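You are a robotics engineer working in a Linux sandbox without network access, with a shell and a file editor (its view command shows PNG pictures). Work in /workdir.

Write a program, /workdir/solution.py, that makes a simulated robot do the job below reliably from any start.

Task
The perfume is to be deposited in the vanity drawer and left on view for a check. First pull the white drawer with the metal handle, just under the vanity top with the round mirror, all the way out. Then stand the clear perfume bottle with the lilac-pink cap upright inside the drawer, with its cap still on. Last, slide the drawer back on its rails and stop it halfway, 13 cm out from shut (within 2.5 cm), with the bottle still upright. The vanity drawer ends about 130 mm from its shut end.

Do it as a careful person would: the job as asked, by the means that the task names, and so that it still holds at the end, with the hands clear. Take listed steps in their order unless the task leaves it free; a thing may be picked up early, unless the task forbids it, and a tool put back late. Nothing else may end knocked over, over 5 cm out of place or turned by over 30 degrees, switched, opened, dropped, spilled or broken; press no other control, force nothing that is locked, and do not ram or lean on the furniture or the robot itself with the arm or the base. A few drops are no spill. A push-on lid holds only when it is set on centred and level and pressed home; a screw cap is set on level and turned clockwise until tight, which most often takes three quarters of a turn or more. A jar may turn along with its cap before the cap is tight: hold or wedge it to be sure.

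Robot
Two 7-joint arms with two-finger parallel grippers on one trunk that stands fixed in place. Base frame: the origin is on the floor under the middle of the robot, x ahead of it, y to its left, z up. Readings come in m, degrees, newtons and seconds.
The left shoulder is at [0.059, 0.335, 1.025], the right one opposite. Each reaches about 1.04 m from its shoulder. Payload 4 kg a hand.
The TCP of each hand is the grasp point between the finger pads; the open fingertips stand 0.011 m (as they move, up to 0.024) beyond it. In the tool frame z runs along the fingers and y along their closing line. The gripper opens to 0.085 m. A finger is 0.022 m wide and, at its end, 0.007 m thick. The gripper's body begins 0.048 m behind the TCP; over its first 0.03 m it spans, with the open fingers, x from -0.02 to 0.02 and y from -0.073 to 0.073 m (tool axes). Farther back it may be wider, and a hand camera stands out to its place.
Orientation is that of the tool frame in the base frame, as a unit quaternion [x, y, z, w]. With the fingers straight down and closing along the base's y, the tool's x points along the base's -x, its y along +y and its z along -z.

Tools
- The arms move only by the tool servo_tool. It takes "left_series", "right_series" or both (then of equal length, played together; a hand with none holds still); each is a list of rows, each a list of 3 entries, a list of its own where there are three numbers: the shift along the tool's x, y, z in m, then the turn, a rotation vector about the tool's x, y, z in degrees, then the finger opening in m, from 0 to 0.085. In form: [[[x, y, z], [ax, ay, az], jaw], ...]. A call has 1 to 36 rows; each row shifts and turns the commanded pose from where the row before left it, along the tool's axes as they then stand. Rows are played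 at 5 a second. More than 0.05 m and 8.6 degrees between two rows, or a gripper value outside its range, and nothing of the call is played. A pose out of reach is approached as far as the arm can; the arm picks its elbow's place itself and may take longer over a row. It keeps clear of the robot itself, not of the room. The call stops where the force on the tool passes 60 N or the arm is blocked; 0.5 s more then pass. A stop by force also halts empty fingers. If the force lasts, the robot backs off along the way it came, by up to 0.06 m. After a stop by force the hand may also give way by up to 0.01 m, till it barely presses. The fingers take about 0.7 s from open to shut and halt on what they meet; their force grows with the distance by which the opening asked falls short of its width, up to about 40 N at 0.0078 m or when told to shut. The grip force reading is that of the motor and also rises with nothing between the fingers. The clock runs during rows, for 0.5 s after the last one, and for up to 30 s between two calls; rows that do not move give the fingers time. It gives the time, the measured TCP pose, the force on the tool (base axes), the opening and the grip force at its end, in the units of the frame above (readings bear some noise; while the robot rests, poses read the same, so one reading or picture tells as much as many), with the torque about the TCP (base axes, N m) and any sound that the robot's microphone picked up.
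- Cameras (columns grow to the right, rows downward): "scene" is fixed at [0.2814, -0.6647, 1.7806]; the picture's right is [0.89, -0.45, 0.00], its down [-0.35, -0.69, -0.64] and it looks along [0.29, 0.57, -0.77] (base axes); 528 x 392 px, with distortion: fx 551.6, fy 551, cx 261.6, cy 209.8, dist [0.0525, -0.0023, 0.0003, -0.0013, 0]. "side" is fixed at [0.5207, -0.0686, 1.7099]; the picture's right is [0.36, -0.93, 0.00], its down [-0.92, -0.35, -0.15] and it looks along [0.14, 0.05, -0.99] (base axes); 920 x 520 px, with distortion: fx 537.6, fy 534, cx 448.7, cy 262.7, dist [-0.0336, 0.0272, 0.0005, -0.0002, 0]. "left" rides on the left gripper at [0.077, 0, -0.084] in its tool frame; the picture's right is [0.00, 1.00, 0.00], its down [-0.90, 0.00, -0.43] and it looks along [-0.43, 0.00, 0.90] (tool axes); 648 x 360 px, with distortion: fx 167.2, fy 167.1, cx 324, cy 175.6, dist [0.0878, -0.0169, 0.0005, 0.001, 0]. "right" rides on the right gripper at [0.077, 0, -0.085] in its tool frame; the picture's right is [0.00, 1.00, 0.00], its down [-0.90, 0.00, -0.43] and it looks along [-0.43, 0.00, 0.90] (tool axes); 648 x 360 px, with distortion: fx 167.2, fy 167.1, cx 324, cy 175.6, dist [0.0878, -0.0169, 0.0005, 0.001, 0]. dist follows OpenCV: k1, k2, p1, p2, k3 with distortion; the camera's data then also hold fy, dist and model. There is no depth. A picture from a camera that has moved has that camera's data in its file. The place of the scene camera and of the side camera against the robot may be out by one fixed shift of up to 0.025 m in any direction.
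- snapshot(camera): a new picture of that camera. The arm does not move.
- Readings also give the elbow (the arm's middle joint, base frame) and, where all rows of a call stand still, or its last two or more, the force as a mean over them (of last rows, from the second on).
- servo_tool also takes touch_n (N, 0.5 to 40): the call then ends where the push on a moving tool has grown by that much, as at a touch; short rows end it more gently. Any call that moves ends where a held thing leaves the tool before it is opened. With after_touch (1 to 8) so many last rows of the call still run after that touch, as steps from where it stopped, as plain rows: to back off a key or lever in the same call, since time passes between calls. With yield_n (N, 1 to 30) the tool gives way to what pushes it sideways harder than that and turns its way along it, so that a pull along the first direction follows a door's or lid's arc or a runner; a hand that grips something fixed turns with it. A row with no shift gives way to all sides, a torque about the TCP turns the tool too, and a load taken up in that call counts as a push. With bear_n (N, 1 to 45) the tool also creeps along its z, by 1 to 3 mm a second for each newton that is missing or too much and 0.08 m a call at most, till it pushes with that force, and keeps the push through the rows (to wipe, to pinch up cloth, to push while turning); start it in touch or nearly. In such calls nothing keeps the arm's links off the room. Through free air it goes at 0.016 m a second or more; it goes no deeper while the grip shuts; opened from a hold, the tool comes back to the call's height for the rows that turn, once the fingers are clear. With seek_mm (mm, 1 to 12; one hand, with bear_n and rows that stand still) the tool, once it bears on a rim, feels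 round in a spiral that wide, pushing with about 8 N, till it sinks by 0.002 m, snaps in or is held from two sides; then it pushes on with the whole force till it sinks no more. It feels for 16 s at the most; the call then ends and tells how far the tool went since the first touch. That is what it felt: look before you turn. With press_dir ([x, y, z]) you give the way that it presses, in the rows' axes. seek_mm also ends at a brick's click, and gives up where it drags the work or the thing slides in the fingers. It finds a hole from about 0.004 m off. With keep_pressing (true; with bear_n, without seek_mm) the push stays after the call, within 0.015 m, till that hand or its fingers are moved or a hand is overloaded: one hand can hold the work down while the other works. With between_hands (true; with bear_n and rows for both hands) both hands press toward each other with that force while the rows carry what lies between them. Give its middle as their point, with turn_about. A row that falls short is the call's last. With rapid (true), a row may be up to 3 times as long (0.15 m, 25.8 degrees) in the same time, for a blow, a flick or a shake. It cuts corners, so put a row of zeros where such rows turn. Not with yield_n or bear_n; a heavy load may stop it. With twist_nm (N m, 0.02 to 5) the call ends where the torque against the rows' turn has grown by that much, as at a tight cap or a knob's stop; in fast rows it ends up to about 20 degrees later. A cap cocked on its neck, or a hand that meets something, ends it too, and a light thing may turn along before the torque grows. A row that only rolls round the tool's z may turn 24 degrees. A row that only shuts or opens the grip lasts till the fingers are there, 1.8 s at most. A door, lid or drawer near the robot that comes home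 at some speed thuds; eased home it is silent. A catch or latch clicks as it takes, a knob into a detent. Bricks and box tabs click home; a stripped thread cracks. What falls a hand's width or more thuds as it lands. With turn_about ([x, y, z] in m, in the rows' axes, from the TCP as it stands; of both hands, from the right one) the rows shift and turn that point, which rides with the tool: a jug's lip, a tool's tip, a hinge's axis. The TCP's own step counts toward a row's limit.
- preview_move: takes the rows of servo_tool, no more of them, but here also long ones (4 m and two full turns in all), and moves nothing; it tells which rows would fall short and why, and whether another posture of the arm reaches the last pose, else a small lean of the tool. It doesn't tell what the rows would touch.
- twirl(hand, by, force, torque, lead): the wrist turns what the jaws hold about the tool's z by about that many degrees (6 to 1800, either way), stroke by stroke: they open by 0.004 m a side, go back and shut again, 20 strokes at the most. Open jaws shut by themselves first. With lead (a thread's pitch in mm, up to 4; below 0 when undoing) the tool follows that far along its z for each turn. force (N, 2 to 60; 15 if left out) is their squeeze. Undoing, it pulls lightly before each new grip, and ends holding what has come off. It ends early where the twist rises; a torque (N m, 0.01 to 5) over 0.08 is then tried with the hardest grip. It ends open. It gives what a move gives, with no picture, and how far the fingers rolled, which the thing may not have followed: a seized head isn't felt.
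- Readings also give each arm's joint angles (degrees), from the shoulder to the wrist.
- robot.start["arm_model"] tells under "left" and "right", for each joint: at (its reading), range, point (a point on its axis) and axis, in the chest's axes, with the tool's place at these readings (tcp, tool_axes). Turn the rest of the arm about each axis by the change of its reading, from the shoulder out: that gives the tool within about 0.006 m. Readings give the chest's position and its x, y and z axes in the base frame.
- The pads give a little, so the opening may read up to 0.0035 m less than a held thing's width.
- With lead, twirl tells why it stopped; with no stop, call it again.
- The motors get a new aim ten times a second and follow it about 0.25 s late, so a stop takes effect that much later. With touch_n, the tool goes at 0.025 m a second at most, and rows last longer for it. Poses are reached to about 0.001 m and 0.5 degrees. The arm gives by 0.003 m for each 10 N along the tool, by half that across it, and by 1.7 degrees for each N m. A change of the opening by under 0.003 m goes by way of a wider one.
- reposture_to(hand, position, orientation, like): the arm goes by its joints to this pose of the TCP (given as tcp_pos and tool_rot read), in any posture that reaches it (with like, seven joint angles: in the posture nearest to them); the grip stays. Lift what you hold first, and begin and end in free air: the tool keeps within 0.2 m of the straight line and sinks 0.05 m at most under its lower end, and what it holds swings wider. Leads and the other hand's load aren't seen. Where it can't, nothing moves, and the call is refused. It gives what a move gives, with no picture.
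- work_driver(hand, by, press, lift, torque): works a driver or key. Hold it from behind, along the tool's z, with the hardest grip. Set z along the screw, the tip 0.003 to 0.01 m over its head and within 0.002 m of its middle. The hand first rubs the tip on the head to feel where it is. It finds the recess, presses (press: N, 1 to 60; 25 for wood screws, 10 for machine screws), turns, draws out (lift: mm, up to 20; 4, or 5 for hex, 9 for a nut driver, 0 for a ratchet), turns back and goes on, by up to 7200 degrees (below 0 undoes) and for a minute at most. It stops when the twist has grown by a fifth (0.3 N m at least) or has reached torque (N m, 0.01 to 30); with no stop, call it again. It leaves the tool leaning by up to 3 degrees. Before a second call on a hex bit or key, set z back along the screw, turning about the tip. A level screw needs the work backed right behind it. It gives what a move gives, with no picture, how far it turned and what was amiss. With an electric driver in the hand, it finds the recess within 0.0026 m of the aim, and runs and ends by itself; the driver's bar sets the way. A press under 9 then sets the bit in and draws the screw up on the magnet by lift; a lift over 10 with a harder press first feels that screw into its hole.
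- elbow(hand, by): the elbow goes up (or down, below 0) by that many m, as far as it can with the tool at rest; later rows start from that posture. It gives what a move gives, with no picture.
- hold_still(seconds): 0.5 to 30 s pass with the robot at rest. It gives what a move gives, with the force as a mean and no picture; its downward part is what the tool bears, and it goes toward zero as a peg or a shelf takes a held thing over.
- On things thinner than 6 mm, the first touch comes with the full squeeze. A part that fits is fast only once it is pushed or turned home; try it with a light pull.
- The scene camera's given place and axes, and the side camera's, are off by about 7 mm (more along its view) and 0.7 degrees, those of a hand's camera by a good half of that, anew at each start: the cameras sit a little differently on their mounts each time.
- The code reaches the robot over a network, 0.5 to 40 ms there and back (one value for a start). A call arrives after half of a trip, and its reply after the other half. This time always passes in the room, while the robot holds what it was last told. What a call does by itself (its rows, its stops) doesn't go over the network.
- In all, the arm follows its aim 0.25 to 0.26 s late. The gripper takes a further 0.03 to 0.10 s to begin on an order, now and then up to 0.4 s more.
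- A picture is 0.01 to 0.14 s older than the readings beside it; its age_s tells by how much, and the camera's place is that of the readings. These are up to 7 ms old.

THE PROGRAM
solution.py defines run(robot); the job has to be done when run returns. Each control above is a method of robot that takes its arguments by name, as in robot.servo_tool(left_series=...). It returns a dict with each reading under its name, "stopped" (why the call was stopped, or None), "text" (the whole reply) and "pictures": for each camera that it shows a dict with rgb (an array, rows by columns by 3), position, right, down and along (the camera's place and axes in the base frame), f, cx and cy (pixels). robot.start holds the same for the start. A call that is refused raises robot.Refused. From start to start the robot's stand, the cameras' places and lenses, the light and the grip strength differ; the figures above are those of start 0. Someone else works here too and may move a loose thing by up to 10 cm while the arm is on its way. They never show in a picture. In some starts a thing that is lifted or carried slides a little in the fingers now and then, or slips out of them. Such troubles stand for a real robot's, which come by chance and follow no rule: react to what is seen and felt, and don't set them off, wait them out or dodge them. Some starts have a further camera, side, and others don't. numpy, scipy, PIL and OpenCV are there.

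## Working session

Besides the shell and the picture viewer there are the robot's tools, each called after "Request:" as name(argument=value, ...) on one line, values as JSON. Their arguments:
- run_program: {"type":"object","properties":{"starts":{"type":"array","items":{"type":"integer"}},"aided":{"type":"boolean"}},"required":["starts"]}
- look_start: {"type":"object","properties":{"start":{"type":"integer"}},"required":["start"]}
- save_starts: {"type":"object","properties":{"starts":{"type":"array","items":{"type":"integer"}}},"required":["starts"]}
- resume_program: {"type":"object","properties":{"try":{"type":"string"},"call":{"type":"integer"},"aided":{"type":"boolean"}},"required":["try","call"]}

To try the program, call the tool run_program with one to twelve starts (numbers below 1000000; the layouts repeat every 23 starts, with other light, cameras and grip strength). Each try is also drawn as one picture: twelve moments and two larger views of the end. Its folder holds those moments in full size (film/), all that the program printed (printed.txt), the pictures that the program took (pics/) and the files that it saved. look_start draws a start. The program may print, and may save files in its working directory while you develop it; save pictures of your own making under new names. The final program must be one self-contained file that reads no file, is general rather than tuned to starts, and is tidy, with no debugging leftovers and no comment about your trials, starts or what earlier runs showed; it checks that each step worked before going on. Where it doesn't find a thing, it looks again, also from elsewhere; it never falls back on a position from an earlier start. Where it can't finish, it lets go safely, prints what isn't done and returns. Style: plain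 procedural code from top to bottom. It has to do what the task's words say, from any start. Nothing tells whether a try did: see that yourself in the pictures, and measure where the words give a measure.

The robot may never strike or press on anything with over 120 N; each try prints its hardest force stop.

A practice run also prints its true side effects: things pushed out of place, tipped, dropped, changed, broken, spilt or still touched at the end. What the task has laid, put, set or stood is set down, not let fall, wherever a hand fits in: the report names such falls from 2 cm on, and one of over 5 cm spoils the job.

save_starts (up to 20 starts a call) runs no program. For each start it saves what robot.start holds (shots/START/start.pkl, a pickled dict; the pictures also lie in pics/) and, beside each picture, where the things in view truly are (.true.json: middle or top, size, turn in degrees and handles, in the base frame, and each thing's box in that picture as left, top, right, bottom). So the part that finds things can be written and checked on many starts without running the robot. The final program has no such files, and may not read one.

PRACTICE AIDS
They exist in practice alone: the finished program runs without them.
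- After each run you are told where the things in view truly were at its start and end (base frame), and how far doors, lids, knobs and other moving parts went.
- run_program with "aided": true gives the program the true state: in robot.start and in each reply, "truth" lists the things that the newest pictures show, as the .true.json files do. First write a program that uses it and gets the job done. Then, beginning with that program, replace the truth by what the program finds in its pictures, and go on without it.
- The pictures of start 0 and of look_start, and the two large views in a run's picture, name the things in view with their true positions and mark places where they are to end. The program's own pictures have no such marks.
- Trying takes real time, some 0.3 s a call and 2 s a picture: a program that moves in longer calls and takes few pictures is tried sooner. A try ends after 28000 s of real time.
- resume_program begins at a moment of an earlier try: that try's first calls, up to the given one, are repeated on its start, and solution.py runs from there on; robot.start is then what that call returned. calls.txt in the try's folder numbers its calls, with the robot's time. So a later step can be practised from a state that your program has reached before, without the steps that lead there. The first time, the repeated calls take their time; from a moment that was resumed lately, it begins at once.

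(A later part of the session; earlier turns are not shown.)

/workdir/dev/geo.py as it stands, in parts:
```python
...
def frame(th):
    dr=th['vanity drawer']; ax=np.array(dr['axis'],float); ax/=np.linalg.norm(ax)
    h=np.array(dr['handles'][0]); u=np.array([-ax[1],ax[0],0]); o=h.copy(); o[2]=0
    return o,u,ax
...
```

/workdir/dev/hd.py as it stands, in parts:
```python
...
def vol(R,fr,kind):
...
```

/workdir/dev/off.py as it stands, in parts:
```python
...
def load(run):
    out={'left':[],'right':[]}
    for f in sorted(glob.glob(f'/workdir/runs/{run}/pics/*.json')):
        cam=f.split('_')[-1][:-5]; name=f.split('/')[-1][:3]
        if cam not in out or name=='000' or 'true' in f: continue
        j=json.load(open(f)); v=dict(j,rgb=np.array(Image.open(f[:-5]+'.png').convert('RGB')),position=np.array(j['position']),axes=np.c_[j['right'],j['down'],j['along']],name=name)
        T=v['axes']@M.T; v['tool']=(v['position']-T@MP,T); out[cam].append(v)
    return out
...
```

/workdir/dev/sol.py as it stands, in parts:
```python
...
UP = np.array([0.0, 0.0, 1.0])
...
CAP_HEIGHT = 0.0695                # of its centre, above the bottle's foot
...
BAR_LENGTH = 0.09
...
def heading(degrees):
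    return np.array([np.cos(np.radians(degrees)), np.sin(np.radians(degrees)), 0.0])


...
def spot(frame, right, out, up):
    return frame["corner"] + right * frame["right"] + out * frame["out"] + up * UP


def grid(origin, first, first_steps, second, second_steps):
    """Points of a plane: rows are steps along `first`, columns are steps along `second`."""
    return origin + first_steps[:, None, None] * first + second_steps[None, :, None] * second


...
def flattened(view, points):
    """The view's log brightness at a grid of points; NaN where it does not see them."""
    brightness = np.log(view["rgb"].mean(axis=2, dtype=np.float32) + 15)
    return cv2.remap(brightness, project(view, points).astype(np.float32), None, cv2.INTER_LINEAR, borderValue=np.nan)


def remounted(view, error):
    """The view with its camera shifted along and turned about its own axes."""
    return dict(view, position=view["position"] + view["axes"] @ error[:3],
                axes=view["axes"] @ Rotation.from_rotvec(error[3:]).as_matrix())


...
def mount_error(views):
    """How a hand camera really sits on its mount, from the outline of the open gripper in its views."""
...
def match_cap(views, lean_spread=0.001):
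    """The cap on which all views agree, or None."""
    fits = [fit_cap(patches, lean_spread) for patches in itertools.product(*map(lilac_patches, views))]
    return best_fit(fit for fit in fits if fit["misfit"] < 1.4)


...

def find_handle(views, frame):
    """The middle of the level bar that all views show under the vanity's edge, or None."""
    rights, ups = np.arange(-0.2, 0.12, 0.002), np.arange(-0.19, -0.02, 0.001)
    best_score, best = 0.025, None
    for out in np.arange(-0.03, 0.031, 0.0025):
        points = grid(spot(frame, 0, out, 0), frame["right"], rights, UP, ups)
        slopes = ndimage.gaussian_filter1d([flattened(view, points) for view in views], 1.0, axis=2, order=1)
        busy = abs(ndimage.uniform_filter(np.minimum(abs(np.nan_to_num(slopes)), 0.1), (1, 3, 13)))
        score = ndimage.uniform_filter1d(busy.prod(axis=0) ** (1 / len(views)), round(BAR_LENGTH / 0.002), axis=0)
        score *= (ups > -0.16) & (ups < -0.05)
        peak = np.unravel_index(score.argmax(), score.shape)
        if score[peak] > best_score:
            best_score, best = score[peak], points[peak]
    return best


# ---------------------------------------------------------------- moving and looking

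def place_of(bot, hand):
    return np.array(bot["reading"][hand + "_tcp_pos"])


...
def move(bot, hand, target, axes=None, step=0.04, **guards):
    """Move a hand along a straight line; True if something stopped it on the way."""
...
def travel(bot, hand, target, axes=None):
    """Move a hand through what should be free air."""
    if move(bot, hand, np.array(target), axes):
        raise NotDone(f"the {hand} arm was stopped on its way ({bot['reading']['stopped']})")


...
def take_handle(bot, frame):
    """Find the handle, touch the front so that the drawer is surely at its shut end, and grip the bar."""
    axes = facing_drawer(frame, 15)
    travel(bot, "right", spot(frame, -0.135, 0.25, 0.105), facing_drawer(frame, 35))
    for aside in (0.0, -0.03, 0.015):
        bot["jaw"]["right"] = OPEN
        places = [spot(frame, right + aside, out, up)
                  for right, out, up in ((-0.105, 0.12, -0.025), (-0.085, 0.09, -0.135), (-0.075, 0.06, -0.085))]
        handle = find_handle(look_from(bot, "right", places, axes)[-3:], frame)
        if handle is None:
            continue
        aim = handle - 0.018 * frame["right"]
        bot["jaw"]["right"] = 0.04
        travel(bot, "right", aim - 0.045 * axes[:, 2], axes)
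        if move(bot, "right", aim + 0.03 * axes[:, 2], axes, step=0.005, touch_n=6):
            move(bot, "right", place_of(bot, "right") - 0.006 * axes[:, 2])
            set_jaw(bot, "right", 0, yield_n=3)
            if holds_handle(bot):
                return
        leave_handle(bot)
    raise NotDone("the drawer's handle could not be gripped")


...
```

```bash
cd /workdir/dev; cp sol.py sol_v2.py; python - <<'E'
s=open('sol.py').read()
a=s.index('def find_handle'); b=s.index('# ---------------------------------------------------------------- moving and looking')
s=s[:a]+'''def find_handle(views, frame):
    """The middle of the level bar that all views show on a plain front under the vanity's edge, or None."""
    rights, ups = np.arange(-0.2, 0.12, 0.002), np.arange(-0.19, -0.02, 0.001)
    on_front = np.outer((rights > -0.12) & (rights < 0.05), (ups > -0.14) & (ups < -0.06))
    bar_cells = round(BAR_LENGTH / 0.002)
    best_score, best = 0.016, None
    for out in np.arange(-0.03, 0.031, 0.0025):
        points = grid(spot(frame, 0, out, 0), frame["right"], rights, UP, ups)
        slopes = ndimage.gaussian_filter1d([flattened(view, points) for view in views], 1.0, axis=2, order=1)
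        edges = np.minimum(abs(np.nan_to_num(slopes)), 0.1)
        in_all = abs(ndimage.uniform_filter(edges, (1, 3, 13))).prod(axis=0) ** (1 / len(views))
        in_any = ndimage.uniform_filter(edges.mean(axis=0), (bar_cells, 13))
        above_or_below = np.maximum(np.roll(in_any, 24, axis=1), np.roll(in_any, -24, axis=1))
        score = (ndimage.uniform_filter1d(in_all, bar_cells, axis=0) - above_or_below) * on_front
        peak = np.unravel_index(score.argmax(), score.shape)
        if score[peak] > best_score:
            best_score, best = score[peak], points[peak]
    return best


'''+s[b:]
old='''        travel(bot, "right", aim - 0.045 * axes[:, 2], axes)
        if move(bot, "right", aim + 0.03 * axes[:, 2], axes, step=0.005, touch_n=6):
'''
new='''        blocked = move(bot, "right", aim - 0.045 * axes[:, 2], axes, step=0.01, touch_n=10)
        if not blocked and move(bot, "right", aim + 0.03 * axes[:, 2], axes, step=0.005, touch_n=6):
'''
assert old in s
s=s.replace(old,new)
open('sol.py','w').write(s)
E
cat > hd2.py <<'E'
import pickle,numpy as np,sol,sol_v2
np.set_printoptions(precision=4,suppress=True,linewidth=170)
D=pickle.load(open('hd.pkl','rb'))
A=[]
for run,fr,R in D:
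    B=np.c_[fr['right'],fr['out'],sol.UP]
    h=sol.find_handle(R,fr); h0=sol_v2.find_handle(R,fr)
    if h is None: print(run,'None'); continue
    d=(h-h0)@B; p=(h-fr['corner'])@B
    A.append(np.r_[p,d])
    if np.abs(d).max()>0.005: print(run,p,d)
A=np.array(A); print(len(A),A.min(0),A.max(0),np.median(A,0))
E
time python hd2.py
```

```text
010_start17 [-0.044  -0.0075 -0.099 ] [-0.01 -0.    0.  ]
011_start104 [-0.038  -0.0125 -0.102 ] [-0.01 -0.    0.  ]
011_start105 [-0.018 -0.02  -0.1  ] [ 0.006 -0.005  0.002]
013_start133 [-0.026 -0.015 -0.097] [ 0.006 -0.005 -0.001]
013_start138 [-0.034  -0.0075 -0.102 ] [-0.01   0.005 -0.003]
014_start141 [-0.038  -0.0125 -0.102 ] [-0.018  0.005 -0.002]
014_start142 [-0.022 -0.015 -0.099] [ 0.004 -0.005 -0.002]
015_start208 [-0.03   -0.0075 -0.104 ] [-0.006  0.005 -0.002]
015_start211 [-0.032 -0.01  -0.102] [-0.15   -0.0375 -0.046 ]
58 [-0.044  -0.0225 -0.106  -0.15   -0.0375 -0.046 ] [-0.014  -0.0075 -0.097   0.006   0.005   0.002 ] [-0.027  -0.0125 -0.101   0.      0.     -0.001 ]
real	1m33.268s
user	1m20.630s
sys	0m10.822s
```

```bash
cd /workdir; ls runs/015_start211 runs/015_start211/pics; ls shots | head -50; ls shots/0 shots/0/pics; python -c "
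import json,glob
f=glob.glob('shots/0/pics/*scene.true.json')[0]
print(json.dumps(json.load(open(f)))[:2500])"
```

```text
runs/015_start211:
calls.txt
film
film.png
pics
printed.txt
solution.py

runs/015_start211/pics:
000_left.json
000_left.png
000_right.json
000_right.png
000_scene.json
000_scene.png
000_side.json
000_side.png
006_left.json
006_left.png
008_left.json
008_left.png
011_left.json
011_left.png
015_right.json
015_right.png
017_right.json
017_right.png
019_right.json
019_right.png
0
1
10
11
12
13
14
15
16
17
18
19
2
20
21
22
23
24
25
26
27
28
29
3
30
31
32
33
34
35
36
37
38
39
4
5
6
7
8
9
shots/0:
pics
start.pkl

shots/0/pics:
000_left.json
000_left.png
000_left.true.json
000_right.json
000_right.png
000_right.true.json
000_scene.json
000_scene.png
000_scene.true.json
000_side.json
000_side.png
000_side.true.json
{"time_s": 0.0, "things": [{"name": "vanity drawer", "centre": [0.896, 0.126, 0.626], "handles": [[0.779, -0.005, 0.655]], "moves": "slides", "axis": [-0.71, -0.71, 0.0], "now": 0.0, "shut_open": [0.0, 0.26], "box": [279, 205, 331, 249]}, {"name": "perfume bottle", "centre": [0.859, 0.096, 0.788], "size": [0.038, 0.027, 0.066], "yaw": -45.0, "tilt": 0, "foot_top_z": [0.755, 0.821], "box": [322, 153, 340, 176]}, {"name": "dropper teat", "centre": [0.564, 0.259, 0.77], "handles": [[0.567, 0.257, 0.77]], "moves": "slides", "axis": [-0.75, 0.66, 0.0], "now": -0.0, "shut_open": [0.0, 0.002]}, {"name": "dropper teat", "centre": [0.561, 0.262, 0.77], "handles": [[0.559, 0.264, 0.77]], "moves": "slides", "axis": [0.75, -0.66, 0.0], "now": -0.0, "shut_open": [0.0, 0.002]}, {"name": "dropper teat", "centre": [0.618, 0.232, 0.766], "handles": [[0.62, 0.23, 0.768]], "moves": "slides", "axis": [-0.67, 0.6, -0.43], "now": -0.0, "shut_open": [0.0, 0.002]}, {"name":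 "long dropper", "centre": [0.607, 0.311, 0.763], "size": [0.024, 0.024, 0.112], "yaw": -42.0, "tilt": 84, "foot_top_z": [0.745, 0.781]}, {"name": "large amber bottle", "centre": [0.583, 0.349, 0.811], "size": [0.044, 0.044, 0.112], "yaw": -45.0, "tilt": 0, "foot_top_z": [0.755, 0.867], "box": [180, 114, 197, 150]}, {"name": "short dropper", "centre": [0.643, 0.262, 0.765], "size": [0.021, 0.021, 0.056], "yaw": -42.0, "tilt": 90, "foot_top_z": [0.751, 0.779]}, {"name": "begun small amber bottle", "centre": [0.633, 0.289, 0.784], "size": [0.025, 0.025, 0.058], "yaw": -45.0, "tilt": 0, "foot_top_z": [0.755, 0.813]}, {"name": "dropper teat", "centre": [0.665, 0.186, 0.765], "handles": [[0.663, 0.188, 0.763]], "moves": "slides", "axis": [0.68, -0.6, 0.43], "now": -0.0, "shut_open": [0.0, 0.002]}, {"name": "dropper teat", "centre": [0.667, 0.184, 0.766], "handles": [[0.669, 0.182, 0.768]], "moves": "slides", "axis": [-0.68, 0.6, -0.43], "now": -0.0, "shut_open": [0.0, 0.002]}, {"name": "unused small amber bottle", "centre": [0.69, 0.236, 0.784], "size": [0.025, 0.025, 0.058], "yaw": 5.0, "tilt": 0, "foot_top_z": [0.755, 0.813]}, {"name": "short dropper", "centre": [0.692, 0.214, 0.765], "size": [0.021, 0.021, 0.056], "yaw": -41.0, "tilt": 90, "foot_top_z": [0.751, 0.779]}, {"name": "unused small amber bottle", "centre": [0.741, 0.184, 0.784], "size": [0.025, 0.025, 0.058], "yaw": 55.0, "tilt": 0, "foot_top_z": [0.755, 0.813]}, {"name": "dropper teat", "centre": [0.726, 0.14, 0.765], "handles": [[0.724, 0.142, 0.763]
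```

```bash
cd /workdir/dev; cat > hd3.py <<'E'
import pickle,numpy as np,sol,sol_v2,json
np.set_printoptions(precision=4,suppress=True,linewidth=170)
def H(n):
    for cam in ('scene','side','left','right'):
        try: T=json.load(open(f'../shots/{n}/pics/000_{cam}.true.json'))['things']
        except: continue
        for t in T:
            if t['name']=='vanity drawer' and 'handles' in t: return np.array(t['handles'][0])
for n in range(0,6): print(n,H(n),H(n+23))
D=pickle.load(open('hd.pkl','rb'))
A=[]
for run,fr,R in D:
    n=int(run.split('start')[1].split('_')[0]); t=H(n%23)
    if t is None: continue
    B=np.c_[fr['right'],fr['out'],sol.UP]
    h=sol.find_handle(R,fr); h0=sol_v2.find_handle(R,fr)
    if n==211: h0=h
    A.append(np.r_[(h-t)@B,(h0-t)@B,(t-fr['corner'])@B])
A=np.array(A); print(len(A)); print(A.min(0));print(A.max(0));print(A.mean(0));print(A.std(0))
E
python hd3.py
```

```text
0 [ 0.779 -0.005  0.655] [ 0.779 -0.005  0.655]
1 [0.779 0.065 0.655] [0.779 0.065 0.655]
2 [0.744 0.101 0.655] [0.744 0.101 0.655]
3 [ 0.779 -0.005  0.655] [ 0.779 -0.005  0.655]
4 [0.779 0.065 0.655] [0.779 0.065 0.655]
5 [0.744 0.1   0.655] [0.744 0.101 0.655]
58
[-0.0179 -0.0223 -0.0079 -0.0139 -0.0223 -0.0079 -0.03   -0.0027 -0.1021]
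[ 0.0115 -0.006   0.0006  0.0115 -0.0066  0.0013 -0.0229  0.0011 -0.0964]
[-0.0015 -0.0112 -0.0015 -0.0009 -0.0105 -0.0007 -0.0261 -0.0006 -0.0993]
[0.0052 0.0029 0.0012 0.0034 0.0025 0.0015 0.0013 0.0008 0.0011]
```

```bash
cd /workdir/dev; cat > hd4.py <<'E'
from hd import *
def g(d):
    run,fr,R=d; res=[]
    O,Rr,U=np.meshgrid(outs,rights,ups,indexing='ij')
    near=(abs(Rr+0.026)<0.09)&(abs(U+0.1)<0.016)
    win=(Rr>-0.12)&(Rr<0.05)&(U>-0.14)&(U<-0.06)
    for kind in (0,2):
        S=vol(R,fr,kind)*win; i=np.unravel_index((S*near).argmax(),S.shape); j=np.unravel_index((S*~near).argmax(),S.shape)
        res.append((S[i],S[j],Rr[i],O[i],U[i],Rr[j],U[j]))
    return run,res
if __name__=='__main__':
    D=pickle.load(open('hd.pkl','rb')); Rs=Pool(2).map(g,D)
    for k in range(2):
        A=np.array([r[k] for _,r in Rs]); ratio=A[:,1]/A[:,0]; o=np.argsort(-ratio)[:4]
        print('kind',k,'true score',A[:,0].min().round(4),np.median(A[:,0]).round(4),'false max',A[:,1].max().round(4),'ratio median',np.median(ratio).round(2))
        print('  pos min',A[:,2:5].min(0),'max',A[:,2:5].max(0),'std',A[:,2:5].std(0))
        for i in o: print('   ',Rs[i][0],ratio[i].round(2),A[i])
E
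python hd4.py
```

```text
kind 0 true score 0.0344 0.0464 false max 0.0347 ratio median 0.57
  pos min [-0.04   -0.0225 -0.106 ] max [-0.014  -0.0075 -0.096 ] std [0.0037 0.0025 0.0016]
    015_start208 0.8 [ 0.0387  0.0308 -0.024  -0.0125 -0.102  -0.008  -0.117 ]
    011_start108 0.79 [ 0.044   0.0347 -0.028  -0.01   -0.102  -0.008  -0.117 ]
    011_start102 0.74 [ 0.0448  0.0332 -0.032  -0.0075 -0.101  -0.012  -0.117 ]
    010_start22 0.73 [ 0.0461  0.0337 -0.024  -0.01   -0.1    -0.006  -0.117 ]
kind 1 true score 0.0304 0.0423 false max 0.0262 ratio median 0.39
  pos min [-0.044  -0.0225 -0.106 ] max [-0.014  -0.0075 -0.097 ] std [0.0047 0.0029 0.0015]
    015_start208 0.69 [ 0.0339  0.0235 -0.022  -0.015  -0.104  -0.01   -0.117 ]
    011_start108 0.66 [ 0.0399  0.0262 -0.028  -0.01   -0.102  -0.008  -0.117 ]
    011_start102 0.62 [ 0.041   0.0254 -0.032  -0.0075 -0.101  -0.012  -0.117 ]
    010_start22 0.6 [ 0.0416  0.0248 -0.028  -0.0075 -0.101  -0.008  -0.117 ]
```

```bash
cd /workdir/dev; python - <<'E'
s=open('sol.py').read()
a=s.index('def find_handle'); b=s.index('# ---------------------------------------------------------------- moving and looking')
s=s[:a]+'''def find_handle(views, frame):
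    """The middle of the level bar that all views show on the front under the vanity's edge, or None."""
    rights, ups = np.arange(-0.2, 0.12, 0.002), np.arange(-0.19, -0.02, 0.001)
    on_front = np.outer((rights > -0.12) & (rights < 0.05), (ups > -0.14) & (ups < -0.06))
    best_score, best = 0.025, None
    for out in np.arange(-0.03, 0.031, 0.0025):
        points = grid(spot(frame, 0, out, 0), frame["right"], rights, UP, ups)
        slopes = ndimage.gaussian_filter1d([flattened(view, points) for view in views], 1.0, axis=2, order=1)
        busy = abs(ndimage.uniform_filter(np.minimum(abs(np.nan_to_num(slopes)), 0.1), (1, 3, 13)))
        score = ndimage.uniform_filter1d(busy.prod(axis=0) ** (1 / len(views)), round(BAR_LENGTH / 0.002), axis=0)
        score *= on_front
        peak = np.unravel_index(score.argmax(), score.shape)
        if score[peak] > best_score:
            best_score, best = score[peak], points[peak]
    return best


'''+s[b:]
open('sol.py','w').write(s)
E
diff sol.py sol_v2.py; python hd3.py | tail -5
cat > fc.py <<'E'
from off import *
import os,pickle
from multiprocessing import Pool
def f(run):
    V=load(run); L=V['left'][:2]
    e=mount_error(L); views=[remounted(v,e) for v in L]; cap=match_cap(views)
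    if not cap: return run,None
    near=cap['centre']-CAP_HEIGHT*UP
    steps, edge_cells = np.arange(-0.45, 0.451, 0.003), 70
    close = abs(steps) < 0.3
    C=[]
    for degrees in range(-90, 1, 2):
        points = grid(near, heading(degrees), steps, heading(degrees - 90), steps)
        flats = ndimage.gaussian_filter([flattened(view, points) for view in views], (0, 1, 1))
        brighter_right = np.clip(np.nan_to_num(np.gradient(flats, axis=1)), 0, 0.04).min(axis=0)
        darker_out = np.clip(np.nan_to_num(-np.gradient(flats, axis=2)), 0, 0.04).min(axis=0)
        front = ndimage.uniform_filter1d(darker_out, edge_cells, axis=0, origin=edge_cells // 2 - 1)
        table = ndimage.uniform_filter1d(brighter_right, edge_cells, axis=1, origin=-edge_cells // 2)
        score = np.sqrt(abs(front * table)) * np.outer(close, close & (steps > 0))
        C.append((score,points,degrees))
    s,p,d=max(C,key=lambda c:c[0].max()); pk=p[np.unravel_index(s.argmax(),s.shape)]
    ru=max((c[0]*(np.linalg.norm(c[1]-pk,axis=2)>0.04)).max() for c in C)
    return run,(s.max(),ru,d)
if __name__=='__main__':
    runs=[r for r in sorted(os.listdir('/workdir/runs')) if r[:3] in('011','015','010') and len(glob.glob(f'/workdir/runs/{r}/pics/*left.png'))>2]
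    R=Pool(2).map(f,runs)
    print([r for r,x in R if x is None])
    A=np.array([x for r,x in R if x]); print(len(A),A.min(0),A.max(0),(A[:,1]/A[:,0]).max(),np.median(A,0))
E
time python fc.py
```

```text
317c317
<     """The middle of the level bar that all views show on the front under the vanity's edge, or None."""
---
>     """The middle of the level bar that all views show under the vanity's edge, or None."""
319d318
<     on_front = np.outer((rights > -0.12) & (rights < 0.05), (ups > -0.14) & (ups < -0.06))
326c325
<         score *= on_front
---
>         score *= (ups > -0.16) & (ups < -0.05)
439,440c438,439
<         blocked = move(bot, "right", aim - 0.045 * axes[:, 2], axes, step=0.01, touch_n=10)
<         if not blocked and move(bot, "right", aim + 0.03 * axes[:, 2], axes, step=0.005, touch_n=6):
---
>         travel(bot, "right", aim - 0.045 * axes[:, 2], axes)
>         if move(bot, "right", aim + 0.03 * axes[:, 2], axes, step=0.005, touch_n=6):
58
[-0.0139 -0.0223 -0.0079 -0.0139 -0.0223 -0.0079 -0.03   -0.0027 -0.1021]
[ 0.0115 -0.0066  0.0013  0.0115 -0.0066  0.0013 -0.0229  0.0011 -0.0964]
[-0.0008 -0.0106 -0.0007 -0.0008 -0.0106 -0.0007 -0.0261 -0.0006 -0.0993]
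[0.0033 0.0025 0.0015 0.0033 0.0025 0.0015 0.0013 0.0008 0.0011]
[]
36 [  0.0396   0.02   -46.    ] [  0.04     0.0256 -44.    ] 0.639824816357154 [  0.04     0.0234 -44.    ]
real	0m41.037s
user	1m7.148s
sys	0m6.125s
```

```bash
cd /workdir; cp dev/sol.py solution.py; python -m pyflakes solution.py 2>&1 | head; awk 'length>120' solution.py | wc -l
```

```text
python3.13: No module named pyflakes
0
```

Request:
run_program(starts=[211])

```text
start 211: the program ran to its end; ended at 92 s after 56 calls; force stops 0; side effects: none; picture: runs/016_start211/film.png
truly, at the start (base frame, m): vanity drawer middle [0.895, 0.197, 0.626], slid to 0.0 (shut 0.0, open 0.26); perfume bottle middle [0.859, 0.167, 0.788], turned -45.0 degrees; dropper teat middle [0.618, 0.303, 0.766], slid to -0.0 (shut 0.0, open 0.002); dropper teat middle [0.615, 0.305, 0.765], slid to -0.0 (shut 0.0, open 0.002); dropper teat middle [0.564, 0.33, 0.77], slid to -0.0 (shut 0.0, open 0.002); dropper teat middle [0.561, 0.333, 0.77], slid to -0.0 (shut 0.0, open 0.002); dropper teat middle [0.667, 0.255, 0.766], slid to -0.0 (shut 0.0, open 0.002); dropper teat middle [0.665, 0.257, 0.765], slid to -0.0 (shut 0.0, open 0.002); short dropper middle [0.642, 0.333, 0.765], turned -42.0 degrees; begun small amber bottle middle [0.633, 0.36, 0.784], turned -45.0 degrees; unused small amber bottle middle [0.69, 0.307, 0.784], turned 5.0 degrees; short dropper middle [0.692, 0.285, 0.765], turned -41.0 degrees; long dropper middle [0.607, 0.381, 0.763], turned -42.0 degrees; large amber bottle middle [0.583, 0.42, 0.811], turned -45.0 degrees; unused small amber bottle middle [0.741, 0.254, 0.784], turned 55.0 degrees; dropper teat middle [0.726, 0.21, 0.765], slid to -0.0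 (shut 0.0, open 0.002)
truly, at the end (base frame, m): vanity drawer middle [0.802, 0.103, 0.626], slid to 0.1323 (shut 0.0, open 0.26); perfume bottle middle [0.737, 0.059, 0.614], turned -90.0 degrees; dropper teat middle [0.728, 0.208, 0.766], slid to -0.0 (shut 0.0, open 0.002); dropper teat middle [0.726, 0.21, 0.765], slid to -0.0 (shut 0.0, open 0.002); short dropper middle [0.755, 0.236, 0.765], turned -46.0 degrees; unused small amber bottle middle [0.741, 0.254, 0.784], turned 55.0 degrees; perfume cap middle [0.737, 0.059, 0.651], turned -90.0 degrees; dropper teat middle [0.667, 0.255, 0.766], slid to -0.0 (shut 0.0, open 0.002); short dropper middle [0.692, 0.285, 0.765], turned -41.0 degrees; unused small amber bottle middle [0.69, 0.307, 0.784], turned 5.0 degrees; short dropper middle [0.642, 0.333, 0.765], turned -42.0 degrees; begun small amber bottle middle [0.633, 0.36, 0.784], turned -45.0 degrees; dropper teat middle [0.564, 0.33, 0.77], slid to -0.0 (shut 0.0, open 0.002); dropper teat middle [0.561, 0.333, 0.77], slid to -0.0 (shut 0.0, open 0.002); long dropper middle [0.607, 0.381, 0.763], turned -42.0 degrees; large amber bottle middle [0.583, 0.42, 0.811], turned -45.0 degrees
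truly, parts that move: vanity drawer slides from 0 (shut) to 260 (open) mm: 0 at the start, 0 to 260 on the way, 132.3 at the end; dropper teat slides from 0 (shut) to 2 (open) mm: -0 at the start, -0 to -0 on the way, -0 at the end
Done: the perfume stands in the drawer, which is 131 mm out.
```

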